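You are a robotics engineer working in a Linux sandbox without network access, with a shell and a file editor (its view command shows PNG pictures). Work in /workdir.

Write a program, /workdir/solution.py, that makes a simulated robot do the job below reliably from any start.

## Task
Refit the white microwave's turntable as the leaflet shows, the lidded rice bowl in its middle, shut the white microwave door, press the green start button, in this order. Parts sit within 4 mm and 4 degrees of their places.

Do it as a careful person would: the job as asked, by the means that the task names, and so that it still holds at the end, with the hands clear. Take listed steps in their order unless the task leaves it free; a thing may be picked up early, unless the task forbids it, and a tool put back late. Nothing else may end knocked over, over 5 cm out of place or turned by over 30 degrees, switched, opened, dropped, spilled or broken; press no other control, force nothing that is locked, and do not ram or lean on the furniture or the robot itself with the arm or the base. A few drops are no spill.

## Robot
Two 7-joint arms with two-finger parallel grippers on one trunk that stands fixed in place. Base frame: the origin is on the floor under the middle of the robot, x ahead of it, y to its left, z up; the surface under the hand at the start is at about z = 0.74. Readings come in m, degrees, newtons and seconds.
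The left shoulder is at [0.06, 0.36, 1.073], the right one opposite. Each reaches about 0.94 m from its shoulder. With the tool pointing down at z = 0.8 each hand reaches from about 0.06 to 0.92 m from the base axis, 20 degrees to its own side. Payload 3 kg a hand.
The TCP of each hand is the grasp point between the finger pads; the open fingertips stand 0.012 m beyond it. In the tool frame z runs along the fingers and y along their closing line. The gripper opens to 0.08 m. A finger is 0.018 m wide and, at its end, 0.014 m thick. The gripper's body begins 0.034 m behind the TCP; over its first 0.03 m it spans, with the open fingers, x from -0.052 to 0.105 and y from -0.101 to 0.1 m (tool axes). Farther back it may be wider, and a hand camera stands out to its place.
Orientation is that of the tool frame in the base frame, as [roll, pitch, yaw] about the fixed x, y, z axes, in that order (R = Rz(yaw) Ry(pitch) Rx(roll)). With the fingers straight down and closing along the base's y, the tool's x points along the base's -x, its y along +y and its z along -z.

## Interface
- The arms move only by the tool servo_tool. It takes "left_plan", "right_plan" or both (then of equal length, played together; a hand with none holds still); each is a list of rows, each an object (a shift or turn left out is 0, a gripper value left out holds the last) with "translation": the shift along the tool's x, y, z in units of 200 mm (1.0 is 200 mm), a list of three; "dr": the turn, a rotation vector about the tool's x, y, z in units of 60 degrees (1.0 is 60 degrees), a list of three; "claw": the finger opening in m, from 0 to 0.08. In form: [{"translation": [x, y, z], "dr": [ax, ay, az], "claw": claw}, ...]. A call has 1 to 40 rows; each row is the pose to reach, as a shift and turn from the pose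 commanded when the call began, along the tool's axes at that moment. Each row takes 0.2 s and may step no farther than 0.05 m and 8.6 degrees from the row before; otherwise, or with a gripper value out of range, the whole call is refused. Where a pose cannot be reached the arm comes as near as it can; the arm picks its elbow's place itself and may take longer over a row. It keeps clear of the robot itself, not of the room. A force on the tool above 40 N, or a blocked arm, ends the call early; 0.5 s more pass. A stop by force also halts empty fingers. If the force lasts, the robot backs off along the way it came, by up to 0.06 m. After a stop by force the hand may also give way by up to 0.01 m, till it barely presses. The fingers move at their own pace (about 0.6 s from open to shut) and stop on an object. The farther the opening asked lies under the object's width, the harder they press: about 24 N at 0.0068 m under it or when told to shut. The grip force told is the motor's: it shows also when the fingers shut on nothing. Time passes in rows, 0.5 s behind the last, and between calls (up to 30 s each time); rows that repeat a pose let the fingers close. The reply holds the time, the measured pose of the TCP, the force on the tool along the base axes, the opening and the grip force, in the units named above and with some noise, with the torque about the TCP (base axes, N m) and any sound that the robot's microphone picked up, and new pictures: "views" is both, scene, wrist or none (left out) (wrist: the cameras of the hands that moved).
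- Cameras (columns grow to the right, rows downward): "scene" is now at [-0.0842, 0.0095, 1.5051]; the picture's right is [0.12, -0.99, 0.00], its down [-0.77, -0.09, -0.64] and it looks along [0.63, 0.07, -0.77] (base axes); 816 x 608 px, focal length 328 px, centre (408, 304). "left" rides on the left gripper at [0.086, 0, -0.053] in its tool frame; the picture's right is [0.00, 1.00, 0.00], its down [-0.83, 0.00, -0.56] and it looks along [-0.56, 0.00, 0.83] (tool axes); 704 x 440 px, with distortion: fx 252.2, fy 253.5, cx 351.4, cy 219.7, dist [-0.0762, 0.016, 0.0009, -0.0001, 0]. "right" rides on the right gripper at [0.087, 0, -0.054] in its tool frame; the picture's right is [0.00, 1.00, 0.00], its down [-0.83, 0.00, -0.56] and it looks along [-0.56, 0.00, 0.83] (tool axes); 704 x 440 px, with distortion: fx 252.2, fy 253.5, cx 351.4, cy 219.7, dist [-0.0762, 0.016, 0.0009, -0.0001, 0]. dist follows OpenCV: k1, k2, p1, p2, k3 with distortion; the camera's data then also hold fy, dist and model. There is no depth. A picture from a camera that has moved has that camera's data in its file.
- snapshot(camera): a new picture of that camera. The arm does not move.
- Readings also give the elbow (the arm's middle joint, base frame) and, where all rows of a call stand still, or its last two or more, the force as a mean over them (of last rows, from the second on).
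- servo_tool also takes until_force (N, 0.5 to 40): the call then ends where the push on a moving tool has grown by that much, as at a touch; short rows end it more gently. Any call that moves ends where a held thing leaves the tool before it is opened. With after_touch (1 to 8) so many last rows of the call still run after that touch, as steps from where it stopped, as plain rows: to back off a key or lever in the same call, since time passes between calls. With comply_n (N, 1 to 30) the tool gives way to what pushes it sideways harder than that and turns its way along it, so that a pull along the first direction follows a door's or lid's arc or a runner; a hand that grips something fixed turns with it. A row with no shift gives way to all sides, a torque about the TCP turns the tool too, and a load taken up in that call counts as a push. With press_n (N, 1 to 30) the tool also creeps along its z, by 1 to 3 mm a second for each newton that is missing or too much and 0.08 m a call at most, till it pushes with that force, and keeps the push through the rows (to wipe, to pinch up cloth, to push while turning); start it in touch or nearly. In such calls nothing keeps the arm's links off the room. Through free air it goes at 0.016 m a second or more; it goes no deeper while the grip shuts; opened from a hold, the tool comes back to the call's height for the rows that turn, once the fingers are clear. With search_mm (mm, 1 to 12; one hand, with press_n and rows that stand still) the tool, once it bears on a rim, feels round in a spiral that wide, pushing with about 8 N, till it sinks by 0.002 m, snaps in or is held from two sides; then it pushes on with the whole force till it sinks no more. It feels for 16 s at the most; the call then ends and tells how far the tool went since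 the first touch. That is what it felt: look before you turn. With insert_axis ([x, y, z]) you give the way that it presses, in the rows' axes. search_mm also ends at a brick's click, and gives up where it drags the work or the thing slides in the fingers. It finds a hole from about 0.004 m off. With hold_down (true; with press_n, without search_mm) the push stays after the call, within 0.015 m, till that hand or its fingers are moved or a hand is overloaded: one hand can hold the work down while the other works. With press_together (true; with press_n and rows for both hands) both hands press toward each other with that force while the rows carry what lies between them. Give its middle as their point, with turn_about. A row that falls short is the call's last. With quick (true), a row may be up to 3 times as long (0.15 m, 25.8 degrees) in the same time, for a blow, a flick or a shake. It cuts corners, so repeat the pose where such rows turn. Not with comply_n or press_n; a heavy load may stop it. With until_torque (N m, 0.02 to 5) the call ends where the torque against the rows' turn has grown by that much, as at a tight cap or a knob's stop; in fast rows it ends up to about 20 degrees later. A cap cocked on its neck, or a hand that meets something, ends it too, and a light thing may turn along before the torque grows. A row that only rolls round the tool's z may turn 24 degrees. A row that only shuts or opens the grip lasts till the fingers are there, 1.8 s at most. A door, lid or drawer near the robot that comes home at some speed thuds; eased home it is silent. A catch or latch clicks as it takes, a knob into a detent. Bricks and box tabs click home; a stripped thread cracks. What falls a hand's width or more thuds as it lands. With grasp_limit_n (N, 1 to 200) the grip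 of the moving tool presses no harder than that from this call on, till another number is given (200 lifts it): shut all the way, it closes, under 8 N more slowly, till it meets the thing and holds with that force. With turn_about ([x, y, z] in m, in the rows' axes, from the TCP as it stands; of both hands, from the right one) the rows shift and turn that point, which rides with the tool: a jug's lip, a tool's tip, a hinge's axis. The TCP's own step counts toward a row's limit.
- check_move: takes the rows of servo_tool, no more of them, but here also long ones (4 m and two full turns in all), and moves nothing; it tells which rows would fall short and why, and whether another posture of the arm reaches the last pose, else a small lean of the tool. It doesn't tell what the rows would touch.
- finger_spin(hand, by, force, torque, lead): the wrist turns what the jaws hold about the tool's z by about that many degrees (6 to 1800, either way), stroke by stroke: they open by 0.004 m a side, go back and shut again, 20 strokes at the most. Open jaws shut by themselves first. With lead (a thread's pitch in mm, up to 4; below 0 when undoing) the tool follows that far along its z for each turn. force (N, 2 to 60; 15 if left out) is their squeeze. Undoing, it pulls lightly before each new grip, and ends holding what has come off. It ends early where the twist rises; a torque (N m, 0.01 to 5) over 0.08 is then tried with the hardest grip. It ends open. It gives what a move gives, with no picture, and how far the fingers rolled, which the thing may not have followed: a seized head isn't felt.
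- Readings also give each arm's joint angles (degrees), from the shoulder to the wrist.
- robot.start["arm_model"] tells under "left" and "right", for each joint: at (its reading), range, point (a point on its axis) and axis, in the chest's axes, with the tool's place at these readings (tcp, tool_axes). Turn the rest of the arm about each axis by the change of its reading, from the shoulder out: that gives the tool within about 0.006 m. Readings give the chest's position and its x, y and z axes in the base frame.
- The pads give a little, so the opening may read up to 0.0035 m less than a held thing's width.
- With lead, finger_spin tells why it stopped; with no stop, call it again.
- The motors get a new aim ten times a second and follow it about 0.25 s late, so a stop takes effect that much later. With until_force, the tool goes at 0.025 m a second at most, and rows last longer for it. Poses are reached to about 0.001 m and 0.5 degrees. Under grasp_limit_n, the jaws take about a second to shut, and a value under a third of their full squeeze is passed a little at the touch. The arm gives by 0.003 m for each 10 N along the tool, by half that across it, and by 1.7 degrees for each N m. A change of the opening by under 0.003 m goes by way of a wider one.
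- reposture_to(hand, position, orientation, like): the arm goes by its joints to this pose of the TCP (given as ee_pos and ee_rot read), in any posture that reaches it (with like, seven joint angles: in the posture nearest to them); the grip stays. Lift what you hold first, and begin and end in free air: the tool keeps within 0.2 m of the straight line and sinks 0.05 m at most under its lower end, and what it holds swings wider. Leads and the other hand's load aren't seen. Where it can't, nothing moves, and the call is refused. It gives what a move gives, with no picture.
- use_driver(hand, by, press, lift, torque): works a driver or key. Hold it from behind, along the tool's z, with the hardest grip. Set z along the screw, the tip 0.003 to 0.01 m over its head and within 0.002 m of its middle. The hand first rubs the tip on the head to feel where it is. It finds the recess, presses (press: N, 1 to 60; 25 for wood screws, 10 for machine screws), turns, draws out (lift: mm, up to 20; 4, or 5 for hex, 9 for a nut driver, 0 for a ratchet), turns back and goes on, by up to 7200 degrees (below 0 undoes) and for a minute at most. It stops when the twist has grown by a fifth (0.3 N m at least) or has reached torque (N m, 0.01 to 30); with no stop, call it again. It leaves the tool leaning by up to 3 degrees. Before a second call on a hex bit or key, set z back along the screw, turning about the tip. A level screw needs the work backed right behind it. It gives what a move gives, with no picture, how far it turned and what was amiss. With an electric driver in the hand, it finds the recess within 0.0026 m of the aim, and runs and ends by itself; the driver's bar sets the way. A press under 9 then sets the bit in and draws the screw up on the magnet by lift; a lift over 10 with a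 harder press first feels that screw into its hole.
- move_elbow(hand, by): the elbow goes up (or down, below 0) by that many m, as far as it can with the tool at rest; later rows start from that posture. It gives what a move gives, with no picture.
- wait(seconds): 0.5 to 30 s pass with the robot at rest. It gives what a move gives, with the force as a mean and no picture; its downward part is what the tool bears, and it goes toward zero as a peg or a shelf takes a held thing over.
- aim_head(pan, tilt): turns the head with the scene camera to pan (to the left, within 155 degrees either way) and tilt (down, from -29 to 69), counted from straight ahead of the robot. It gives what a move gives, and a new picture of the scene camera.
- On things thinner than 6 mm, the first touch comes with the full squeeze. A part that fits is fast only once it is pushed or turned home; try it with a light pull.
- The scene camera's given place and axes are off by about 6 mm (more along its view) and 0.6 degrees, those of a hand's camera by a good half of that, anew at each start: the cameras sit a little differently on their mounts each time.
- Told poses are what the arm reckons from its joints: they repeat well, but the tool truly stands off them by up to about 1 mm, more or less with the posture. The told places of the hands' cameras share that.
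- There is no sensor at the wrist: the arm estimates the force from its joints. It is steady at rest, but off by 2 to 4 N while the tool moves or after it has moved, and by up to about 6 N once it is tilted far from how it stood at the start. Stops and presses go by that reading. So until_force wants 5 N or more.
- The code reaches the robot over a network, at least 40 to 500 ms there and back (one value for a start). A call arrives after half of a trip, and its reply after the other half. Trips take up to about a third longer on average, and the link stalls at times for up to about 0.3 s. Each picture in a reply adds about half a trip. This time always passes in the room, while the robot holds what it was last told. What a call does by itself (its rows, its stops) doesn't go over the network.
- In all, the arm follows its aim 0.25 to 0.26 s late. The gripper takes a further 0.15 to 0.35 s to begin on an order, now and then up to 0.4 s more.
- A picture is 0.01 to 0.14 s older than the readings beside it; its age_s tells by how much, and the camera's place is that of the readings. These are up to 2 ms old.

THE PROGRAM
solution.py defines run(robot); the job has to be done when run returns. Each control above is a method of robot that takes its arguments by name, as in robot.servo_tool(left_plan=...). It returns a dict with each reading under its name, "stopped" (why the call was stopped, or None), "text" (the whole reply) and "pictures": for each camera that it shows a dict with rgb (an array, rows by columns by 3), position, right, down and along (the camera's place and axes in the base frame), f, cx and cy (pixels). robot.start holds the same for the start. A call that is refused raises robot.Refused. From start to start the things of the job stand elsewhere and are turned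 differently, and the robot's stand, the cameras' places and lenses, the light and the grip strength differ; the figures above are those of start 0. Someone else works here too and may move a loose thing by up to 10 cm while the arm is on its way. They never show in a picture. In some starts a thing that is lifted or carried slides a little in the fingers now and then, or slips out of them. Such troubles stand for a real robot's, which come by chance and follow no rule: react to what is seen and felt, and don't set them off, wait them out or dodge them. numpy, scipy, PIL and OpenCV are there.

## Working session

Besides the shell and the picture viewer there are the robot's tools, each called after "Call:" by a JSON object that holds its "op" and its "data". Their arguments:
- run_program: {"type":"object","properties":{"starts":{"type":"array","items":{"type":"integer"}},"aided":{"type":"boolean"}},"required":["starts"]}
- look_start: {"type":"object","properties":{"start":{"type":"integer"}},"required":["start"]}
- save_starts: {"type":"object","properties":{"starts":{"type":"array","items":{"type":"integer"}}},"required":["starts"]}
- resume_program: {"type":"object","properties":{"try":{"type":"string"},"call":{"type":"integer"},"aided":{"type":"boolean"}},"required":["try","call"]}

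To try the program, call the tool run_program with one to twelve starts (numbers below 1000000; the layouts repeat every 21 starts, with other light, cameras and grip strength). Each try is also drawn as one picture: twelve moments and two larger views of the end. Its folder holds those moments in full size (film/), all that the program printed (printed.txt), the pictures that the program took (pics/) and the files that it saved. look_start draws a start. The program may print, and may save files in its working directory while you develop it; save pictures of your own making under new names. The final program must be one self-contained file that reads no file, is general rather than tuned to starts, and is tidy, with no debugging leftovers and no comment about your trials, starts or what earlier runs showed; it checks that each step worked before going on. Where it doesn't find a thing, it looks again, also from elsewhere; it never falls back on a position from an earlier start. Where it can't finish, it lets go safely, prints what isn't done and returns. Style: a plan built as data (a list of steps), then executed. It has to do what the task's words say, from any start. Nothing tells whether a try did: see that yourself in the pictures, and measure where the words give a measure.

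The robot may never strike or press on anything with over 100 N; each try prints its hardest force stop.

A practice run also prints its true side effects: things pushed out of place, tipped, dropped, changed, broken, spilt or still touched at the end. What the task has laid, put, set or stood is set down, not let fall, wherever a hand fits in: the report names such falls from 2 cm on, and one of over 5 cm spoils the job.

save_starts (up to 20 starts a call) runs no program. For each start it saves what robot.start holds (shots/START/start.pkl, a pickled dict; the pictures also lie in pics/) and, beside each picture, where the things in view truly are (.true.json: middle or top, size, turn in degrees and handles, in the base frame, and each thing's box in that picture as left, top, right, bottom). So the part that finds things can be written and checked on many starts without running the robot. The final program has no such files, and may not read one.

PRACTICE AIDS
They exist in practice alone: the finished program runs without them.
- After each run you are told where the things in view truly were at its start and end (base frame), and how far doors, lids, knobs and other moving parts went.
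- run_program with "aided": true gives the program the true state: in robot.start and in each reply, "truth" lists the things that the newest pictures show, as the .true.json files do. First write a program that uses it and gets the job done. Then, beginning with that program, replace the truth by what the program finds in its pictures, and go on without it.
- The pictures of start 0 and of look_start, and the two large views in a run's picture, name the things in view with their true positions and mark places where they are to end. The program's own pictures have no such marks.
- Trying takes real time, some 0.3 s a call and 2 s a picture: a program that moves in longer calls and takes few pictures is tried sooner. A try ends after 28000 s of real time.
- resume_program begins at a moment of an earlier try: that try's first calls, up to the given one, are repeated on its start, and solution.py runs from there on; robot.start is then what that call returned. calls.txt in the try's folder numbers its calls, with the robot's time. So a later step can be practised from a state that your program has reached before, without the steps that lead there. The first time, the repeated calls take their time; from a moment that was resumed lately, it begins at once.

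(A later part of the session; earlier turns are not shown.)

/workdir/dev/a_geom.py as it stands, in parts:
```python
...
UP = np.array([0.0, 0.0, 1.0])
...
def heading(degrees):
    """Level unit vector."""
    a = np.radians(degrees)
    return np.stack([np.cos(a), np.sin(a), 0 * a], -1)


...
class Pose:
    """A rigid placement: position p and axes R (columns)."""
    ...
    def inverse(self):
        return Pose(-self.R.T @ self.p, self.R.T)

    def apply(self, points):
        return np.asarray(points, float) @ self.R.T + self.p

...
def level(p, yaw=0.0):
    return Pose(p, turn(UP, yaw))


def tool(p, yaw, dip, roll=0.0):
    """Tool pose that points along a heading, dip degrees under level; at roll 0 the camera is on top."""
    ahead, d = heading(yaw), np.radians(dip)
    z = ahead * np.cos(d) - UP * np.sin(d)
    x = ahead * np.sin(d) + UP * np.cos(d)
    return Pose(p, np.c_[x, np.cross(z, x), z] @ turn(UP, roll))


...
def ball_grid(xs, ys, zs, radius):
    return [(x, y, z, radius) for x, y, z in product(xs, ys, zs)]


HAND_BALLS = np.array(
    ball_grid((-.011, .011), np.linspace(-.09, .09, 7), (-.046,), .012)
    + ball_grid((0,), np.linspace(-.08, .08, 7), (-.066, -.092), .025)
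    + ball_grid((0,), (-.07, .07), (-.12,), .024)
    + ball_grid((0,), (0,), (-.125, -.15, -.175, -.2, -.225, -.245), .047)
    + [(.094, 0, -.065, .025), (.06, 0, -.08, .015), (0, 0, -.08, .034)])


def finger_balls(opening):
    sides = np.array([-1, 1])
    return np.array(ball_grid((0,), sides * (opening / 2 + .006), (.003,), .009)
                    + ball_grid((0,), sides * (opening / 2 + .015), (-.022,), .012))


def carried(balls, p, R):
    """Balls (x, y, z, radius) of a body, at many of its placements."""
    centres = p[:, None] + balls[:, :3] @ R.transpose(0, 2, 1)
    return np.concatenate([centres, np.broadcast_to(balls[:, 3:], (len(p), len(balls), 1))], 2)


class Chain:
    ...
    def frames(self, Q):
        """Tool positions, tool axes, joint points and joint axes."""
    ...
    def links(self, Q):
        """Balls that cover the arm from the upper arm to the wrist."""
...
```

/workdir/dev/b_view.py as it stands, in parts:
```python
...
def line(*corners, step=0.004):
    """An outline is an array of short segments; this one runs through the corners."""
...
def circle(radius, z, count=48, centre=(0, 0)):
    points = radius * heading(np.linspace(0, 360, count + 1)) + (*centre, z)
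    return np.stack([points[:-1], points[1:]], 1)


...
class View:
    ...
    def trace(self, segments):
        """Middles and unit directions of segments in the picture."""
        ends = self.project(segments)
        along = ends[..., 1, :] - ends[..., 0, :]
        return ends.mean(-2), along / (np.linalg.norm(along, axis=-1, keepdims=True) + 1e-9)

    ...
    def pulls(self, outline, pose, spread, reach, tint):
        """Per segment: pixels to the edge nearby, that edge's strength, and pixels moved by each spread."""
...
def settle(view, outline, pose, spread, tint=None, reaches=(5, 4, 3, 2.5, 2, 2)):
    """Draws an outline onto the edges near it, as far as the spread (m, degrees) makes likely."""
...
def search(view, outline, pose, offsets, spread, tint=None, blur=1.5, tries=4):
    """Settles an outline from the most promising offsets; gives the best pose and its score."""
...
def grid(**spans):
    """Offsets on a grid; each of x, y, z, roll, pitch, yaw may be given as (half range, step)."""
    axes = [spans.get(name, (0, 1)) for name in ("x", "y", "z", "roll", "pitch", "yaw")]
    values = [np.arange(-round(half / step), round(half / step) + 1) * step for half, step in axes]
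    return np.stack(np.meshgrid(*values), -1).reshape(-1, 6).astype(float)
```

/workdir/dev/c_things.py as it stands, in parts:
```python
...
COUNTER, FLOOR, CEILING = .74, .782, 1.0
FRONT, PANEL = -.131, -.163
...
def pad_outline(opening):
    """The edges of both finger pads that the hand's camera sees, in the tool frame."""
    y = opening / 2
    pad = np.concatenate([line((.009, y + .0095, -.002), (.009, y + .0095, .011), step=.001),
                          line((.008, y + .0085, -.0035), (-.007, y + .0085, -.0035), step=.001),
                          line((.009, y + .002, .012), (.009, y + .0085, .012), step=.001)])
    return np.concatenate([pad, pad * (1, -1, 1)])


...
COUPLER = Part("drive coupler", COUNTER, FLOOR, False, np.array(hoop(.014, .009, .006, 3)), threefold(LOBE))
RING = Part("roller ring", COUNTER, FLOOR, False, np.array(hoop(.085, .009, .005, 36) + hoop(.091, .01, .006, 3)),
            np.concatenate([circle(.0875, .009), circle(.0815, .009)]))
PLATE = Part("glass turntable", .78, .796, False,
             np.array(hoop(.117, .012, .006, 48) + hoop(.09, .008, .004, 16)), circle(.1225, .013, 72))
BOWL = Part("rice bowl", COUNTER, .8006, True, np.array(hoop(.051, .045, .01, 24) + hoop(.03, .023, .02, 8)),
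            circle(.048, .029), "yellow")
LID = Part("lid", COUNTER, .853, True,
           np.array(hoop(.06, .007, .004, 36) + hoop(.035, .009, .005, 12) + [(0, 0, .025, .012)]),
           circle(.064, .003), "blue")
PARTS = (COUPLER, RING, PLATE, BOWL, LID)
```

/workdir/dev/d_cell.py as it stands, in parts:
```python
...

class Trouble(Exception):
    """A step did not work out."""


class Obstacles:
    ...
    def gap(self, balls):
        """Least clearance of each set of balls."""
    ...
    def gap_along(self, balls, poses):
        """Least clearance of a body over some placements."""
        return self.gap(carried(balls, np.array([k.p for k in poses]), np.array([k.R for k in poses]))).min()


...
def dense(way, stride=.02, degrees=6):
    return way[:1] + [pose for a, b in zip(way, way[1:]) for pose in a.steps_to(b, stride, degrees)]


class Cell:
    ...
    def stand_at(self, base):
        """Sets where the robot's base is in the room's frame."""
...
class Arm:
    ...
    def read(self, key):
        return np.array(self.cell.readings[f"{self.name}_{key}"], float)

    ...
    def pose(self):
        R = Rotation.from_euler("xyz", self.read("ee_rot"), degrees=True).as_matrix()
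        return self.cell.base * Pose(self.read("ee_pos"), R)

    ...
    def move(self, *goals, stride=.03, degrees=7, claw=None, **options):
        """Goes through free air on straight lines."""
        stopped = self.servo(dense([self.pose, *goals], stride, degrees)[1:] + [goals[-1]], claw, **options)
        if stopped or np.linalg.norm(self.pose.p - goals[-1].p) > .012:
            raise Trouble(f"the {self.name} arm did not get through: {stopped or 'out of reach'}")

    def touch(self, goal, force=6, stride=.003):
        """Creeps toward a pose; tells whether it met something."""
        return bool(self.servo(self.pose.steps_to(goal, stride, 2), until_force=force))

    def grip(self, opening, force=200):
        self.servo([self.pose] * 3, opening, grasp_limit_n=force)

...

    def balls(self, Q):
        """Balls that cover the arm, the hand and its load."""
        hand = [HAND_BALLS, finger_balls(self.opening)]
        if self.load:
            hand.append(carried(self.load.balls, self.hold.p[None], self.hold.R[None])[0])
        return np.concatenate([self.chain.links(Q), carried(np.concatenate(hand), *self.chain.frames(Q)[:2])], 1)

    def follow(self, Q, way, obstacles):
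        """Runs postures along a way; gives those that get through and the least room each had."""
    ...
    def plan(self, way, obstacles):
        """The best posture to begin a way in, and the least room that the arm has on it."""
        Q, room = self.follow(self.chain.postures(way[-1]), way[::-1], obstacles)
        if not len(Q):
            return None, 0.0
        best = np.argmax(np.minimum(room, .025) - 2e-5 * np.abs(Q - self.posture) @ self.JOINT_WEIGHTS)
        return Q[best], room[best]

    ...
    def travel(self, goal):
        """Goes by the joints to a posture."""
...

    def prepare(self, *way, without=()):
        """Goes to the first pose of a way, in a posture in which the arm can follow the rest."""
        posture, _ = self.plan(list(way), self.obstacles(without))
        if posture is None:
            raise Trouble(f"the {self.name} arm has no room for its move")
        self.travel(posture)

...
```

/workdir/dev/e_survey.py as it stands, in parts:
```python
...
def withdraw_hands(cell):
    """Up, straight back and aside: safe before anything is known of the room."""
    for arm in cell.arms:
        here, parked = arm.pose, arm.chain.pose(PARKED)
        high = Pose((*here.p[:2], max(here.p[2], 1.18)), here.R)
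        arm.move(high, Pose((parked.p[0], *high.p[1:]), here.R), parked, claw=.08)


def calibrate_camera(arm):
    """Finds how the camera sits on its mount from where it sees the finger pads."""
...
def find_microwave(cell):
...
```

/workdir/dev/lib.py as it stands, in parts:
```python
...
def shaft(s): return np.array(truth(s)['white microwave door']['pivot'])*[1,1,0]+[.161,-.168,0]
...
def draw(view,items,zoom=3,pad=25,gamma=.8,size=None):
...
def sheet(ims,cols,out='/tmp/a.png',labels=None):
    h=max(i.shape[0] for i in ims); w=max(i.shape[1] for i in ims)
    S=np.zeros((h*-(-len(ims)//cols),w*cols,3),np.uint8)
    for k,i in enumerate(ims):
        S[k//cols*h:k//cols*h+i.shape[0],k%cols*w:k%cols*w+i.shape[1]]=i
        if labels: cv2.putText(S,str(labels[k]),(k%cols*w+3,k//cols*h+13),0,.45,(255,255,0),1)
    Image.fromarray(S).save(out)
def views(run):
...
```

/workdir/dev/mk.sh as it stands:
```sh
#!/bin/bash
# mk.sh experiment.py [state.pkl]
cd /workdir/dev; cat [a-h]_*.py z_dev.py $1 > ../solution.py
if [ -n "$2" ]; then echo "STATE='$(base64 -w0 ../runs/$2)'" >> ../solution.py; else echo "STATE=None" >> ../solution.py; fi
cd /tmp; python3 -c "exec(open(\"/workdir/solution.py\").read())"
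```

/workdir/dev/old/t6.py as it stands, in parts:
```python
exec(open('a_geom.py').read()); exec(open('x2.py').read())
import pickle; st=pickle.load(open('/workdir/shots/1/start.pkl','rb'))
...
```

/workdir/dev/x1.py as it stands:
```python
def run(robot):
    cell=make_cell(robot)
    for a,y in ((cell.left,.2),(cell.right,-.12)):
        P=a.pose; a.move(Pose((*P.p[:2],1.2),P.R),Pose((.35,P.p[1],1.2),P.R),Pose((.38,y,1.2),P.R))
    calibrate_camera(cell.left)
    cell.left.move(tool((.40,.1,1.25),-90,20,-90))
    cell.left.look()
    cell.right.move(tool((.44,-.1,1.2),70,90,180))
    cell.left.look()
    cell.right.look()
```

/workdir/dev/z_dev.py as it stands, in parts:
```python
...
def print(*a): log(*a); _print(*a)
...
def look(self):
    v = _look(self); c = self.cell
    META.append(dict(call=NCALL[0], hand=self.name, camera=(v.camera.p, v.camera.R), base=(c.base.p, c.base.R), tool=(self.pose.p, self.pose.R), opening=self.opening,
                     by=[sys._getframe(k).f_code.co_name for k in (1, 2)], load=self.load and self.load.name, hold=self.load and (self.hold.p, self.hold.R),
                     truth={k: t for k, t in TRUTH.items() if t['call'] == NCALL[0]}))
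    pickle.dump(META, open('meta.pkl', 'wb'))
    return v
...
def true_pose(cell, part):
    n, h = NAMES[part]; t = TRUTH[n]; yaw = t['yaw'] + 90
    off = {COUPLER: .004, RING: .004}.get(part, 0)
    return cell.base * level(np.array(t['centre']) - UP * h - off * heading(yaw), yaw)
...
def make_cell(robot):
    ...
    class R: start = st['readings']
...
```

Call:
{"op": "run_program", "data": {"starts": [14], "aided": true}}

```text
start 14: the program crashed; ended at 14 s after 4 calls; force stops 0; side effects: none; picture: runs/013_start14/film.png
truly, at the start (base frame, m): roller ring middle [0.575, 0.019, 0.747], turned -89.0 degrees; small glass turntable middle [0.666, -0.492, 0.784], turned -88.0 degrees; bowl of lemon rice middle [0.492, -0.174, 0.767], turned -90.0 degrees; splatter lid middle [0.558, -0.32, 0.758], turned -88.0 degrees; drive coupler middle [0.418, -0.067, 0.746], turned 90.0 degrees; white microwave door middle [0.452, 0.115, 0.89], turned to 90.0 degrees (shut 0.0, open 90.0); green start button middle [0.616, -0.285, 0.812], slid to -0.0 (shut 0.0, open 0.003); white microwave time dial middle [0.609, -0.263, 0.89], turned to 0.0 degrees (shut 0.0, open 300.0); red stop button middle [0.616, -0.241, 0.812], slid to -0.0 (shut 0.0, open 0.003); turntable leaflet middle [0.805, -0.1, 1.153], turned -88.0 degrees; drying stand middle [0.666, -0.492, 0.76], turned -88.0 degrees
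truly, at the end (base frame, m): roller ring middle [0.575, 0.019, 0.747], turned -89.0 degrees; small glass turntable middle [0.666, -0.492, 0.784], turned -88.0 degrees; bowl of lemon rice middle [0.492, -0.174, 0.767], turned -90.0 degrees; splatter lid middle [0.558, -0.32, 0.758], turned -88.0 degrees; drive coupler middle [0.418, -0.067, 0.746], turned 90.0 degrees; white microwave door middle [0.452, 0.115, 0.89], turned to 90.0 degrees (shut 0.0, open 90.0); green start button middle [0.616, -0.285, 0.812], slid to -0.0 (shut 0.0, open 0.003); white microwave time dial middle [0.609, -0.263, 0.89], turned to 0.0 degrees (shut 0.0, open 300.0); turntable leaflet middle [0.805, -0.1, 1.153], turned -88.0 degrees
truly, parts that move: white microwave door turns from 0 (shut) to 90 (open) degrees: 90 at the start, 90 to 90 on the way, 90 at the end; green start button slides from 0 (shut) to 3 (open) mm: -0 at the start, -0 to -0 on the way, -0 at the end; white microwave time dial turns from 0 (shut) to 300 (open) degrees: 0 at the start, 0 to 0 on the way, 0 at the end; red stop button slides from 0 (shut) to 3 (open) mm: -0 at the start, -0 to -0 on the way, -0 at the end
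Traceback (most recent call last):
  File "solution.py", line 720, in run
    cell.left.move(tool((.40,.1,1.25),-90,20,-90))
    ~~~~~~~~~~~~~~^^^^^^^^^^^^^^^^^^^^^^^^^^^^^^^^
  File "solution.py", line 517, in move
    raise Trouble(f"the {self.name} arm did not get through: {stopped or 'out of reach'}")
<run_path>.Trouble: the left arm did not get through: out of reach
```

```bash
cd /workdir/dev; cat ../runs/013*/log.txt | cut -c1-150; python3 - <<'E'
from lib import *
V=views('013*'); T=[tool((.38,-.12,1.2),0,90,180),V[-1].tool]
box=np.concatenate([line(*[(x,y,z) for x,y in ((-.052,-.1),(-.052,.1),(.105,.1),(.105,-.1),(-.052,-.1))]) for z in (-.034,-.064)]+[line((0,0,.02),(0,0,-.26),step=.02)])
sheet([draw(v,[(box,t)],size=(700,600),pad=10) for v,t in zip(V[1:3],T)],2)
E
```

```text
  #1 l serv t3 [0.3799 0.2    1.1996] h-90 d90 F [-0.6 -0.8 -1.5] o0.0799 g0 q [9, -38, 13, 134, 8, 83, 18]  
  #2 r serv t7 [ 0.3798 -0.1198  1.2   ] h90 d90 F [-1.5 -0.8  0.5] o0.0799 g0 q [4, -33, 26, 128, 14, 82, 24]  
  #4 l serv t14 [0.3954 0.1245 1.2375] h-115 d26 F [ 0.7 -1.3  0.8] o0.0799 g0 q [-79, -60, 53, 128, 91, 149, 118]  Traceback (most recent call last):
  File "<stdin>", line 4, in <module>
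  File "/workdir/dev/lib.py", line 32, in sheet
    h=max(i.shape[0] for i in ims); w=max(i.shape[1] for i in ims)
ValueError: max() iterable argument is empty
```

View /tmp/a.png

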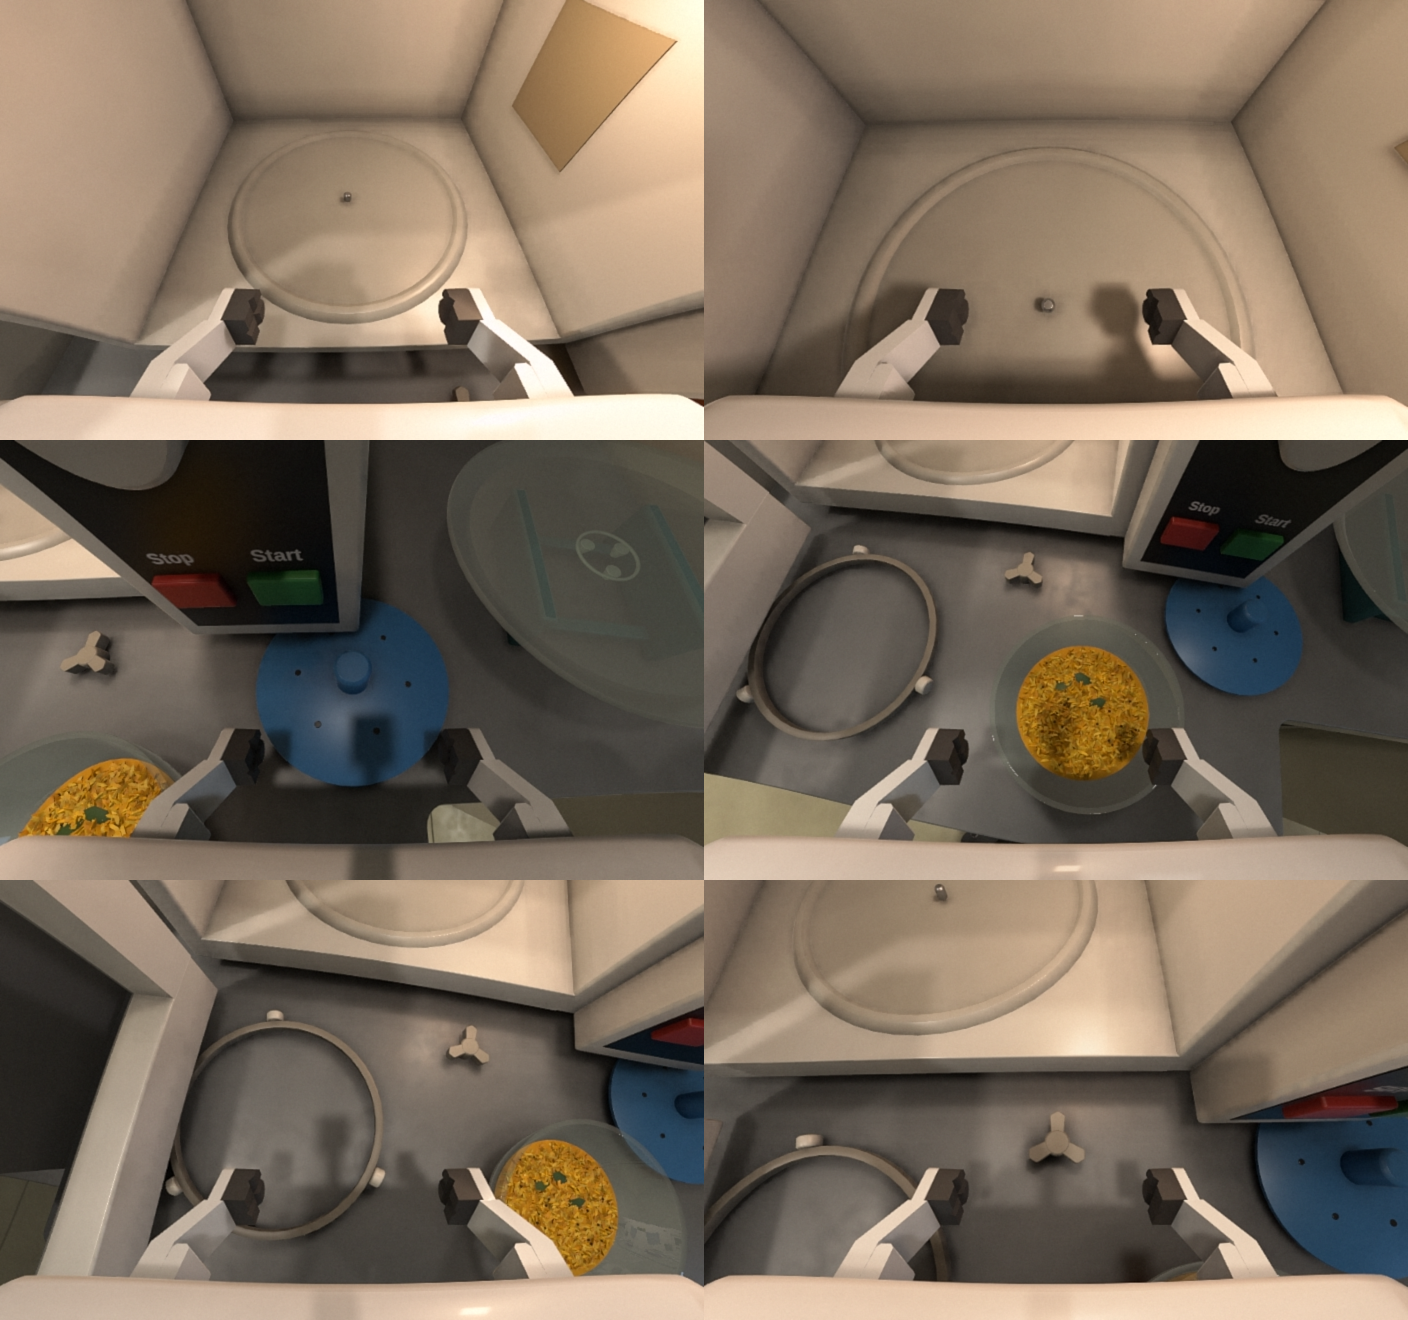

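```bash
cd /workdir/dev; sed -i 's/-90,20,-90/-90,20,90/; s/(.40,.1,1.25)/(.40,.06,1.25)/' x1.py; ./mk.sh x1.py
```

```text
(no output)
```

Call:
{"op": "run_program", "data": {"starts": [14], "aided": true}}

```text
start 14: the program ran to its end; ended at 17 s after 8 calls; force stops 0; side effects: none; picture: runs/014_start14/film.png
truly, at the start (base frame, m): roller ring middle [0.575, 0.019, 0.747], turned -89.0 degrees; small glass turntable middle [0.666, -0.492, 0.784], turned -88.0 degrees; bowl of lemon rice middle [0.492, -0.174, 0.767], turned -90.0 degrees; splatter lid middle [0.558, -0.32, 0.758], turned -88.0 degrees; drive coupler middle [0.418, -0.067, 0.746], turned 90.0 degrees; white microwave door middle [0.452, 0.115, 0.89], turned to 90.0 degrees (shut 0.0, open 90.0); green start button middle [0.616, -0.285, 0.812], slid to -0.0 (shut 0.0, open 0.003); white microwave time dial middle [0.609, -0.263, 0.89], turned to 0.0 degrees (shut 0.0, open 300.0); red stop button middle [0.616, -0.241, 0.812], slid to -0.0 (shut 0.0, open 0.003); turntable leaflet middle [0.805, -0.1, 1.153], turned -88.0 degrees; drying stand middle [0.666, -0.492, 0.76], turned -88.0 degrees
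truly, at the end (base frame, m): roller ring middle [0.575, 0.019, 0.747], turned -89.0 degrees; small glass turntable middle [0.666, -0.492, 0.784], turned -88.0 degrees; bowl of lemon rice middle [0.492, -0.174, 0.767], turned -90.0 degrees; splatter lid middle [0.558, -0.32, 0.758], turned -88.0 degrees; drive coupler middle [0.418, -0.067, 0.746], turned 90.0 degrees; white microwave door middle [0.452, 0.115, 0.89], turned to 90.0 degrees (shut 0.0, open 90.0); green start button middle [0.616, -0.285, 0.812], slid to -0.0 (shut 0.0, open 0.003); turntable leaflet middle [0.805, -0.1, 1.153], turned -88.0 degrees; white microwave time dial middle [0.609, -0.263, 0.89], turned to 0.0 degrees (shut 0.0, open 300.0); red stop button middle [0.616, -0.241, 0.812], slid to -0.0 (shut 0.0, open 0.003)
truly, parts that move: white microwave door turns from 0 (shut) to 90 (open) degrees: 90 at the start, 90 to 90 on the way, 90 at the end; green start button slides from 0 (shut) to 3 (open) mm: -0 at the start, -0 to -0 on the way, -0 at the end; white microwave time dial turns from 0 (shut) to 300 (open) degrees: 0 at the start, 0 to 0 on the way, 0 at the end; red stop button slides from 0 (shut) to 3 (open) mm: -0 at the start, -0 to -0 on the way, -0 at the end
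```

```bash
cd /workdir/dev; cat ../runs/014*/log.txt | cut -c1-150; python3 - <<'E'
from lib import *
V=views('014*'); T=[tool((.38,-.12,1.2),0,90,180),V[-1].tool]
box=np.concatenate([line(*[(x,y,z) for x,y in ((-.052,-.1),(-.052,.1),(.105,.1),(.105,-.1),(-.052,-.1))]) for z in (-.034,-.064)]+[line((0,0,.02),(0,0,-.26),step=.02)])
sheet([draw(v,[(box,t)],size=(600,500),pad=10) for v,t in zip(V[1:3],T)],2)
E
```

```text
  #1 l serv t3 [0.3796 0.2002 1.1998] h-90 d90 F [-0.4 -1.2 -1.4] o0.0799 g0 q [9, -38, 13, 134, 8, 83, 18]  
  #2 r serv t8 [ 0.3799 -0.1201  1.1995] h90 d90 F [-1.5 -0.4  0.8] o0.0799 g0 q [4, -33, 26, 128, 14, 82, 24]  
  #4 l serv t12 [0.3998 0.0602 1.2497] h-90 d20 F [-0.3  0.2  1.5] o0.0799 g0 q [29, -35, -4, 144, 75, 59, -10]  
  #6 r serv t16 [ 0.4406 -0.0998  1.2006] h70 d90 F [-1.4 -1.5 -0.8] o0.0799 g0 q [15, -19, 17, 119, 6, 79, -41]  
```

View /tmp/a.png

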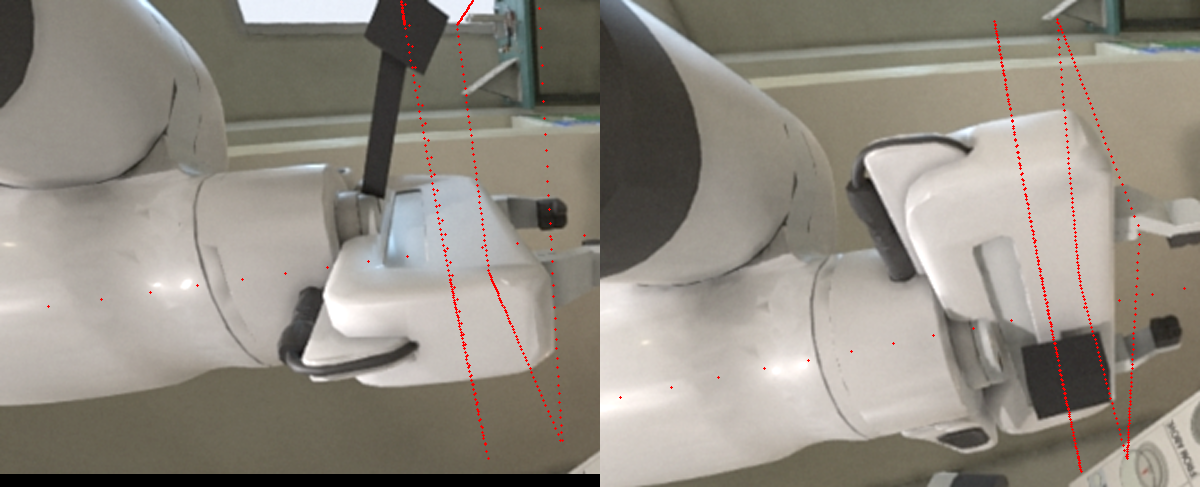

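```bash
cd /workdir/dev; python3 - <<'E'
s=open('d_cell.py').read()
s=s[:s.index("    def prepare(self")]+'''    def openings_near(self, pose):
        """Poses in open air that the hand reaches from a pose on a straight line, the best first."""
        shifts = np.array(list(product(np.arange(0, -.3, -.04), (0, -.04, .04), (0, .02, .05, .09, .14))))
        p = (pose.p + np.linspace(0, 1, 9)[:, None, None] * shifts).reshape(-1, 3)
        gaps = self.obstacles().gap(carried(self.hand_balls(), p, pose.R[None])).reshape(9, -1)
        merit = np.minimum(gaps[-1], .04) - .05 * np.linalg.norm(shifts, axis=1)
        free = gaps.min(0) > min(gaps[0, 0] - .001, .008)
        return [pose + shift for shift in shifts[free][np.argsort(-merit[free])][:9:3]] + [pose]

    def go(self, *way, without=()):
        """Goes to the first pose of a way, in a posture in which the arm can follow the rest."""
        obstacles, here = self.obstacles(without), self.pose
        _, best = self.plan(way, obstacles)
        if best <= 0:
            raise Trouble(f"the {self.name} arm has no room for its move")
        enough = min(.7 * best, .015)
        if self.glides([way[0]], way[1:], obstacles, enough):
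            return self.move(way[0])
        for entry in self.openings_near(way[0]):
            posture, room = self.plan([entry, *way], obstacles)
            if room > enough:
                break
        leave = next((pose for pose in self.openings_near(here) if self.glides([pose], [], obstacles, 0)), here)
        if self.glides([leave, entry, way[0]], way[1:], obstacles, enough):
            return self.move(leave, entry, way[0])
        self.move(leave)
        self.travel(posture)
        self.move(way[0])

    def glides(self, lead, rest, obstacles, enough):
        """Whether straight moves through some poses are free, and leave the arm enough room for the rest."""
        here, hand, around = self.pose, self.hand_balls(), self.obstacles()
        needed = min(around.gap_along(hand, [here, lead[-1]]) - .002, .015)
        if around.gap_along(hand, dense([here, *lead])) < needed:
            return False
        Q, _ = self.follow(self.posture[None], dense([here, *lead])[1:], around)
        return (self.follow(Q, [lead[-1], *rest], obstacles)[1] > enough).any()

    def park(self):
        if np.abs(self.posture - PARKED).max() > 8:
            self.move(next((pose for pose in self.openings_near(self.pose)
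                            if self.glides([pose], [], self.obstacles(), 0)), self.pose))
            self.travel(PARKED)


PARKED = np.array([0.0, -50, 0, 125, 0, 105, 90])
'''
s=s.replace('''    def balls(self, Q):
        """Balls that cover the arm, the hand and its load."""
        hand = [HAND_BALLS, finger_balls(self.opening)]
        if self.load:
            hand.append(carried(self.load.balls, self.hold.p[None], self.hold.R[None])[0])
        return np.concatenate([self.chain.links(Q), carried(np.concatenate(hand), *self.chain.frames(Q)[:2])], 1)
''','''    def hand_balls(self):
        """Balls that cover the hand and its load, in the tool frame."""
        load = carried(self.load.balls, self.hold.p[None], self.hold.R[None]) if self.load else []
        return np.concatenate([HAND_BALLS, finger_balls(self.opening), *load])

    def balls(self, Q):
        return np.concatenate([self.chain.links(Q), carried(self.hand_balls(), *self.chain.frames(Q)[:2])], 1)
''')
s=s.replace("return way[:1] + [pose for","return [way[0]] + [pose for")
open('d_cell.py','w').write(s)
s=open('e_survey.py').read()
s=s.replace('''        here, parked = arm.pose, arm.chain.pose(PARKED)
        high = Pose((*here.p[:2], max(here.p[2], 1.18)), here.R)
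        arm.move(high, Pose((parked.p[0], *high.p[1:]), here.R), parked, claw=.08)
''','''        here = arm.pose
        way = [Pose((*here.p[:2], 1.18), here.R), Pose((.33, here.p[1], 1.18), here.R)]
        arm.move(*way, *[arm.chain.pose(PARKED)] * (arm is cell.left), claw=.08)
''')
open('e_survey.py','w').write(s)
E
cat > x1.py <<'E'
def run(robot):
    cell=make_cell(robot)
    withdraw_hands(cell)
    for a in cell.arms: calibrate_camera(a)
    find_microwave(cell)
    cell.stand_at(Pose(-np.array(TRUTH['white microwave door']['pivot'])*(1,1,0)-(.161,-.168,0)))
    for p in PARTS: cell.places[p]=true_pose(cell,p)
    a=cell.right; a.grip(.02)
    way=[tool((FRONT+d,.01,.86),0,0) for d in (.02,.042,.052,.065,.085,.11,.135,.16)]
    a.go(*way, way[-1]+(0,0,-.025))
    for P in way:
        a.move(P); r=a.touch(P+(0,0,-.075)); print('floor',round(P.p[0]-FRONT,3),r,(a.pose.p[2]-FLOOR).round(4),a.read('wrist_force'),a.read('wrist_torque')); a.move(P)
    for P in (tool((0,0,.87),0,0),tool((0,0,.86),0,24)):
        a.go(P); r=a.touch(P+(0,0,.04)); print('roof',r,(a.pose.p[2]).round(4),a.read('wrist_force'),a.read('wrist_torque')); a.move(P)
    for P in (tool((0,0,.88),0,15,180),tool((0,0,.87),0,24,180),tool((0,0,.86),0,30,180)):
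        try:
            a.go(P); r=a.touch(P+(0,0,.05)); print('roof under',r,(a.pose.p[2]).round(4),a.read('wrist_force'),a.read('wrist_torque')); a.move(P)
            r=a.touch(P+(0,0,-.04)); print('floor under',r,(a.pose.p[2]).round(4),a.read('wrist_force'),a.read('wrist_torque')); a.move(P)
        except Trouble as t: print(t)
E
./mk.sh x1.py
```

```text
(no output)
```

Call:
{"op": "run_program", "data": {"starts": [2], "aided": true}}

```text
start 2: the program ran to its end; ended at 128 s after 66 calls; force stops 0; side effects: none; picture: runs/015_start2/film.png
truly, at the start (base frame, m): roller ring middle [0.539, 0.183, 0.747], turned -85.0 degrees; small glass turntable middle [0.673, -0.325, 0.784], turned -84.0 degrees; bowl of lemon rice middle [0.492, -0.024, 0.767], turned -90.0 degrees; splatter lid middle [0.553, -0.163, 0.758], turned -84.0 degrees; drive coupler middle [0.559, 0.186, 0.746], turned -98.0 degrees; white microwave door middle [0.452, 0.265, 0.89], turned to 90.0 degrees (shut 0.0, open 90.0); green start button middle [0.616, -0.135, 0.812], slid to -0.0 (shut 0.0, open 0.003); white microwave time dial middle [0.609, -0.113, 0.89], turned to 0.0 degrees (shut 0.0, open 300.0); red stop button middle [0.616, -0.091, 0.812], slid to -0.0 (shut 0.0, open 0.003); turntable leaflet middle [0.792, 0.049, 1.153], turned -91.0 degrees; drying stand middle [0.673, -0.325, 0.76], turned -84.0 degrees
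truly, at the end (base frame, m): roller ring middle [0.538, 0.182, 0.747], turned -85.0 degrees; small glass turntable middle [0.673, -0.325, 0.784], turned -84.0 degrees; bowl of lemon rice middle [0.483, -0.016, 0.767], turned -89.0 degrees; drive coupler middle [0.559, 0.186, 0.746], turned -98.0 degrees; white microwave door middle [0.452, 0.265, 0.89], turned to 90.0 degrees (shut 0.0, open 90.0); turntable drive shaft middle [0.781, 0.11, 0.787], turned to 0.0 degrees (shut 0.0, open 90.0); turntable leaflet middle [0.792, 0.049, 1.153], turned -91.0 degrees; white microwave time dial middle [0.609, -0.113, 0.89], turned to 0.0 degrees (shut 0.0, open 300.0)
truly, parts that move: white microwave door turns from 0 (shut) to 90 (open) degrees: 90 at the start, 90 to 90 on the way, 90 at the end; green start button slides from 0 (shut) to 3 (open) mm: -0 at the start, -0 to -0 on the way, -0 at the end; white microwave time dial turns from 0 (shut) to 300 (open) degrees: 0 at the start, 0 to 0 on the way, 0 at the end; red stop button slides from 0 (shut) to 3 (open) mm: -0 at the start, -0 to -0 on the way, -0 at the end; turntable drive shaft turns from 0 (shut) to 90 (open) degrees: 0 at the start, 0 to 0 on the way, 0 at the end
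microwave [ 0.7864  0.1101 -0.0001] -0.07115992842889088 0.8181316
floor 0.02 True 0.0195 [ 0.5 -2.1 -2.2] [-0.04 -0.33  0.18]
floor 0.042 True 0.0171 [-0.8 -1.1 -1.6] [-0.17 -0.11  0.01]
floor 0.052 True 0.0514 [-1.4  0.7 -2.1] [-0.03 -0.26 -0.27]
floor 0.065 True 0.0529 [-0.3 -1.4 -2.1] [ 0.02 -0.28  0.06]
floor 0.085 True 0.0561 [ 1.  -1.8 -3. ] [ 0.04 -0.3   0.09]
floor 0.11 True 0.0558 [-0.5 -1.  -2.5] [-0.01 -0.29 -0.01]
floor 0.135 True 0.0522 [ 0.9  0.4 -0.5] [-0.04 -0.06 -0.2 ]
floor 0.16 True 0.0521 [ 1.6 -0.5 -3.2] [-0.03 -0.34 -0.06]
roof True 0.8896 [-0.7  0.4 -7. ] [ 0.   -0.65 -0.17]
roof True 0.871 [ 0.4 -1.2 -3.2] [ 0.18 -0.15 -0.1 ]
roof under True 0.9195 [ 0.1 -0.9 -4.3] [-0.02 -0.47 -0.07]
floor under True 0.8681 [ 1.5 -1.2 -1.3] [0.07 0.   0.01]
roof under True 0.8923 [ 2.4 -0.2 -3.3] [ 0.01 -0.27 -0.04]
floor under True 0.8562 [-0.4  0.  -0.7] [ 0.03 -0.07 -0.12]
roof under True 0.874 [ 0.7  0.8 -3.3] [-0.04 -0.11 -0.16]
floor under True 0.8443 [-0.6 -0.1 -2.4] [ 0.   -0.24  0.06]
```

```bash
cd /workdir/dev
cat > x1.py <<'E'
def run(robot):
    cell=make_cell(robot)
    withdraw_hands(cell)
    for a in cell.arms: calibrate_camera(a)
    find_microwave(cell)
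    cell.stand_at(Pose(-np.array(TRUTH['white microwave door']['pivot'])*(1,1,0)-(.161,-.168,0)))
    for p in PARTS: cell.places[p]=true_pose(cell,p)
    a=cell.right; a.grip(.0)
    way=[tool((-.2,.136-d,1.075),0,20) for d in (0,.01,.016,.022,.03,.04,.06)]
    a.go(*way)
    for P in way:
        a.move(P); r=a.touch(P+(0,0,-.06)); print('door',round(.136-P.p[1],3),r,(a.pose.p[2]-1.02).round(4)); a.move(P)
    for dip in (35,45):
        P=tool((-.2,.136-.02+.0,1.075),0,dip); a.grip(.08); P=tool((-.22,.152,1.075),0,dip)
        a.move(P); r=a.touch(P+(0,0,-.075)); print('dip',dip,r,(a.pose.p[2]-1.02).round(4)); a.move(P)
    a.go(tool((-.13,0,.86),0,20)); a.look()
    a.go(tool((-.01,0,.825),0,30)); a.look(); a.grip(.01); a.look(); a.grip(.08)
    a.go(tool((-.08,0,.84),25,30)); a.look()
    a.go(tool((-.25,-.05,.95),0,10)); a.look()
    a.go(tool((-.22,-.0,.9),10,30,180)); a.look()
E
./mk.sh x1.py
```

```text
(no output)
```

Call:
{"op": "run_program", "data": {"starts": [6], "aided": true}}

```text
start 6: the program crashed; ended at 91 s after 44 calls; force stops 0; side effects: none; picture: runs/016_start6/film.png
truly, at the start (base frame, m): roller ring middle [0.546, 0.067, 0.747], turned -85.0 degrees; small glass turntable middle [0.672, -0.423, 0.784], turned -82.0 degrees; bowl of lemon rice middle [0.492, -0.124, 0.767], turned -90.0 degrees; splatter lid middle [0.545, -0.266, 0.758], turned -82.0 degrees; drive coupler middle [0.625, 0.003, 0.746], turned -118.0 degrees; white microwave door middle [0.452, 0.165, 0.89], turned to 90.0 degrees (shut 0.0, open 90.0); green start button middle [0.616, -0.235, 0.812], slid to -0.0 (shut 0.0, open 0.003); white microwave time dial middle [0.609, -0.213, 0.89], turned to 0.0 degrees (shut 0.0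, open 300.0); turntable leaflet middle [0.791, -0.06, 1.153], turned -91.0 degrees; red stop button middle [0.616, -0.191, 0.812], slid to -0.0 (shut 0.0, open 0.003); drying stand middle [0.672, -0.423, 0.76], turned -82.0 degrees
truly, at the end (base frame, m): roller ring middle [0.546, 0.067, 0.747], turned -85.0 degrees; small glass turntable middle [0.672, -0.423, 0.784], turned -82.0 degrees; bowl of lemon rice middle [0.492, -0.124, 0.767], turned -90.0 degrees; splatter lid middle [0.545, -0.266, 0.758], turned -82.0 degrees; drive coupler middle [0.625, 0.003, 0.746], turned -118.0 degrees; white microwave door middle [0.452, 0.165, 0.89], turned to 90.0 degrees (shut 0.0, open 90.0); green start button middle [0.616, -0.235, 0.812], slid to -0.0 (shut 0.0, open 0.003); red stop button middle [0.616, -0.191, 0.812], slid to -0.0 (shut 0.0, open 0.003); white microwave time dial middle [0.609, -0.213, 0.89], turned to 0.0 degrees (shut 0.0, open 300.0); turntable drive shaft middle [0.781, 0.01, 0.787], turned to 0.0 degrees (shut 0.0, open 90.0); turntable leaflet middle [0.791, -0.06, 1.153], turned -91.0 degrees; drying stand middle [0.672, -0.423, 0.76], turned -82.0 degrees
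truly, parts that move: white microwave door turns from 0 (shut) to 90 (open) degrees: 90 at the start, 90 to 90 on the way, 90 at the end; green start button slides from 0 (shut) to 3 (open) mm: -0 at the start, -0 to -0 on the way, -0 at the end; white microwave time dial turns from 0 (shut) to 300 (open) degrees: 0 at the start, 0 to 0 on the way, 0 at the end; red stop button slides from 0 (shut) to 3 (open) mm: -0 at the start, -0 to -0 on the way, -0 at the end; turntable drive shaft turns from 0 (shut) to 90 (open) degrees: 0 at the start, 0 to 0 on the way, 0 at the end
microwave [ 0.7854  0.0069 -0.0001] -0.1716993838102559 0.85914314
door 0.0 True 0.0334
door 0.01 True 0.0334
door 0.016 True 0.0055
door 0.022 True 0.003
door 0.03 True 0.0038
door 0.04 True 0.0032
door 0.06 True 0.0033
dip 35 True 0.0166
dip 45 True 0.0044
Traceback (most recent call last):
  File "solution.py", line 766, in run
    a.go(tool((-.01,0,.825),0,30)); a.look(); a.grip(.01); a.look(); a.grip(.08)
    ~~~~^^^^^^^^^^^^^^^^^^^^^^^^^^
  File "solution.py", line 641, in go
    self.travel(posture)
    ~~~~~~~~~~~^^^^^^^^^
  File "solution.py", line 599, in travel
    for q in self.route(goal, seed):
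             ~~~~~~~~~~^^^^^^^^^^^^
  File "solution.py", line 586, in route
    raise Trouble(f"the {self.name} arm found no free way")
<run_path>.Trouble: the right arm found no free way
```

```bash
cd /workdir/dev; python3 - <<'E'
s=open('a_geom.py').read()
a=s.index("HAND_BALLS = "); b=s.index("def finger_balls")
s=s[:a]+'''HAND_BALLS = np.array(
    ball_grid((-.01, .01), np.linspace(-.09, .09, 7), (-.048,), .012)           # palm
    + ball_grid((0,), np.linspace(-.079, .079, 7), (-.066, -.092), .025)        # body
    + ball_grid((0,), (-.07, .07), (-.12,), .024)                               # plug and guiding grip
    + ball_grid((0,), (0,), (-.125, -.15, -.175, -.2, -.225, -.245), .046)      # wrist
    + ball_grid((-.047,), (-.008, .008), (-.05,), .007)                         # block on the back
    + ball_grid((-.04,), (0,), (-.066, -.088), .017)
    + ball_grid((.103,), (-.008, .008), (-.067,), .008)                         # camera and bracket
    + ball_grid((.093,), (-.008, .008), (-.053,), .008)
    + [(.092, 0, -.066, .018), (.06, 0, -.08, .013), (0, 0, -.08, .034)])


'''+s[b:]
open('a_geom.py','w').write(s)
s=open('d_cell.py').read()
a=s.index("        _, best = self.plan(way, obstacles)"); b=s.index("        leave = next(")
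s=s[:a]+'''        if self.glides(way[:1], way[1:], obstacles, ROOMY):
            return self.move(way[0])
        room, posture, entry = 0, None, None
        for pose in self.openings_near(way[0]):
            if room < ROOMY and (planned := self.plan([pose, *way], obstacles))[0] > room:
                (room, posture), entry = planned, pose
        if posture is None:
            raise Trouble(f"the {self.name} arm has no room for its move")
        enough = min(.7 * room, ROOMY)
        if self.glides(way[:1], way[1:], obstacles, enough):
            return self.move(way[0])
'''+s[b:]
s=s.replace("leave = next((pose for pose in self.openings_near(here) if self.glides([pose], [], obstacles, 0)), here)","leave = self.way_out()")
s=s.replace("obstacles, here = self.obstacles(without), self.pose\n","obstacles = self.obstacles(without)\n")
s=s.replace('''            self.move(next((pose for pose in self.openings_near(self.pose)
                            if self.glides([pose], [], self.obstacles(), 0)), self.pose))
''','''            self.move(self.way_out())
''')
s=s.replace('''    def go(self''','''    def way_out(self):
        exits = (pose for pose in self.openings_near(self.pose) if self.glides([pose], [], self.obstacles(), 0))
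        return next(exits, self.pose)

    def go(self''')
s=s.replace("[:9:3]] + [pose]","[:25:5]]")
s=s.replace("return None, 0.0","return 0.0, None").replace("return Q[best], room[best]","return room[best], Q[best]").replace('"""The best posture to begin a way in, and the least room that the arm has on it."""','"""The least room that the arm has on a way, and the posture to begin it in."""')
s=s.replace("\n\nPARKED = np.array([0.0, -50, 0, 125, 0, 105, 90])\n","").replace("class Trouble(","PARKED = np.array([0.0, -50, 0, 125, 0, 105, 90])\nROOMY = .012\n\n\nclass Trouble(")
open('d_cell.py','w').write(s)
E
cat > t11.py <<'E'
from lib import *
from scipy.optimize import least_squares
def pads(o,g):
    y=o/2; yA,yB,zB,xT,dA,dB,zD=g
    one=np.concatenate([np.linspace((xT,y+yA,-.002),(xT,y+yA+dA,.011),14),np.linspace((.008,y+yB,zB),(-.007,y+yB+dB,zB),14),np.linspace((xT,y+.002,.012),(xT,y+.0085,.012),14),
      np.linspace((-xT,y+.002,zD),(-xT,y+.0075,zD),14)]).reshape(4,14,3)
    one=np.stack([one[:,:-1],one[:,1:]],2).reshape(-1,2,3)
    return np.concatenate([one,one*(1,-1,1)])
g0=np.array([.0095,.0085,-.0035,.009,0,0,-.0035])
obs=[];n=0
for r in ('011_start3','011_start14','011_start15'):
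    V=views(r)
    for pair in (V[0:2],V[2:4]):
        M=pair[0].tool.inverse()*pair[1].camera
        for v in pair:
            v.camera=v.tool.inverse()*pair[1].camera if v is pair[1] else pair[1].tool.inverse()*pair[1].camera
        for v in pair:
            o=pads(v.m['opening'],g0); P,_=settle(v,o,Pose([0,0,0]),[.002]*3+[.3]*3)
            gaps,st,_=v.pulls(o,P,np.ones(6),2.5,None); px,al=v.trace(P.apply(o)); nm=al[:,::-1]*(1,-1)
            obs.append((n,v,px+gaps[:,None]*nm,nm,st))
        n+=1
def res(x):
    g=g0+x[:7]*1e-3; out=[x[:7]*[.01,.01,.3,3,.01,.01,.3]]
    for n,v,px,nm,st in obs:
        c=x[7+6*n:13+6*n]; P=Pose(c[:3]*1e-3,Rotation.from_rotvec(c[3:],degrees=True).as_matrix())
        out+=[((v.trace(P.apply(pads(v.m['opening'],g)))[0]-px)*nm).sum(1)*st,c[3:]*2]
    return np.concatenate(out)
r=least_squares(res,np.zeros(7+6*n),diff_step=None,jac=lambda x:np.array([(res(x+.05*e)-res(x-.05*e))/.1 for e in np.eye(len(x))]).T,loss='soft_l1',f_scale=.3)
print(g0*1e3+r.x[:7]); print(r.x[7:].reshape(-1,6)); print(np.std(r.fun),np.median(abs(r.fun)))
E
python3 t11.py
```

```text
[ 9.2101  7.9559 -3.2986  8.6782 -0.0297 -0.0307 -3.0001]
[[ 0.9143 -0.0347 -0.6858  0.1659  0.0855  0.2496]
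 [ 0.9035  0.0132 -0.7706  0.0522  0.0303 -0.0117]
 [ 1.0342  0.0279 -0.6132  0.0444 -0.12    0.0715]
 [ 0.8481 -0.039  -0.6671 -0.0691 -0.0919 -0.0913]
 [ 0.7854 -0.0589 -0.6127  0.1032  0.0997  0.0025]
 [ 0.9143  0.1165 -0.6515  0.054  -0.0101  0.0791]]
0.2918780089980897 0.13285087080983676
```

```bash
cd /workdir/dev; python3 - <<'E'
s=open('c_things.py').read()
a=s.index("    y = opening / 2"); b=s.index("    return np.concatenate([pad, pad")
s=s[:a]+'''    edges = [((8.7, 9.2, -2), (8.7, 9.2, 11)), ((8, 7.95, -3.3), (-7, 7.95, -3.3)),
             ((8.7, 2, 12), (8.7, 8.5, 12)), ((-8.7, 2, -3), (-8.7, 7.5, -3))]
    pad = np.concatenate([line(*ends, step=1) for ends in edges]) / 1000 + (0, opening / 2, 0)
'''+s[b:]
open('c_things.py','w').write(s)
E
cat >> lib.py <<'E'
NAMES={COUPLER:('drive coupler',.006),RING:('roller ring',.007),PLATE:('small glass turntable',.004),BOWL:('bowl of lemon rice',.0275),LID:('splatter lid',.018)}
def recal(run):
    """views in the true room frame, mounts fitted anew"""
    V=views(run); E={}
    for v in V:
        h=v.m['hand']; T=v.base.inverse()*v.tool; v.camera=T.inverse()*v.told
        if h not in E:
            sp=(.012,.001); E[h]=search(v,pad_outline(v.m['opening']),Pose([0,0,0]),grid(x=sp,y=sp,z=sp),(.003,.003,.004,.4,.4,.4),blur=2.0,tries=2)[0].inverse()
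        v.base=Pose(-shaft(v.start)); v.tool=v.base*T; v.camera=v.tool*E[h]*v.camera
    return V
def true_pose(v,part):
    n,h=NAMES[part]; t=v.m['truth'].get(n)
    if t is None: return None
    yaw=t['yaw']+90; off={COUPLER:.004,RING:.004}.get(part,0)
    return v.base*level(np.array(t['centre'])-UP*h-off*heading(yaw),yaw)
E
python3 - <<'E'
from lib import *
A={r:recal(r) for r in ('011_start3','011_start14','011_start15','016*')}
pickle.dump({r:[(v.d,v.camera.p,v.camera.R,v.m,v.tool.p,v.tool.R,v.start) for v in V] for r,V in A.items()},open('/tmp/A.pkl','wb'))
ims=[];lab=[]
sh=np.concatenate([circle(.0035,.792,12),circle(.0035,.782,12)])
for r,V in A.items():
    for v in V:
        if v.tool.p[0]>-.14 and abs(v.tool.p[1])<.1:
            ims.append(draw(v,[(sh,Pose([0,0,0]))],pad=8,size=(240,240))); lab.append(f"{v.start}{v.m['hand'][0]} {v.tool.p[0]:.2f}")
for r,V in A.items():
    for v in V:
        P=true_pose(v,COUPLER)
        if P and np.linalg.norm(P.p-v.tool.p)<.08:
            ims.append(draw(v,[(COUPLER.outline,P)],pad=8,size=(240,240))); lab.append(f"{v.start}")
sheet(ims,5,labels=lab)
E
```

```text
(no output)
```

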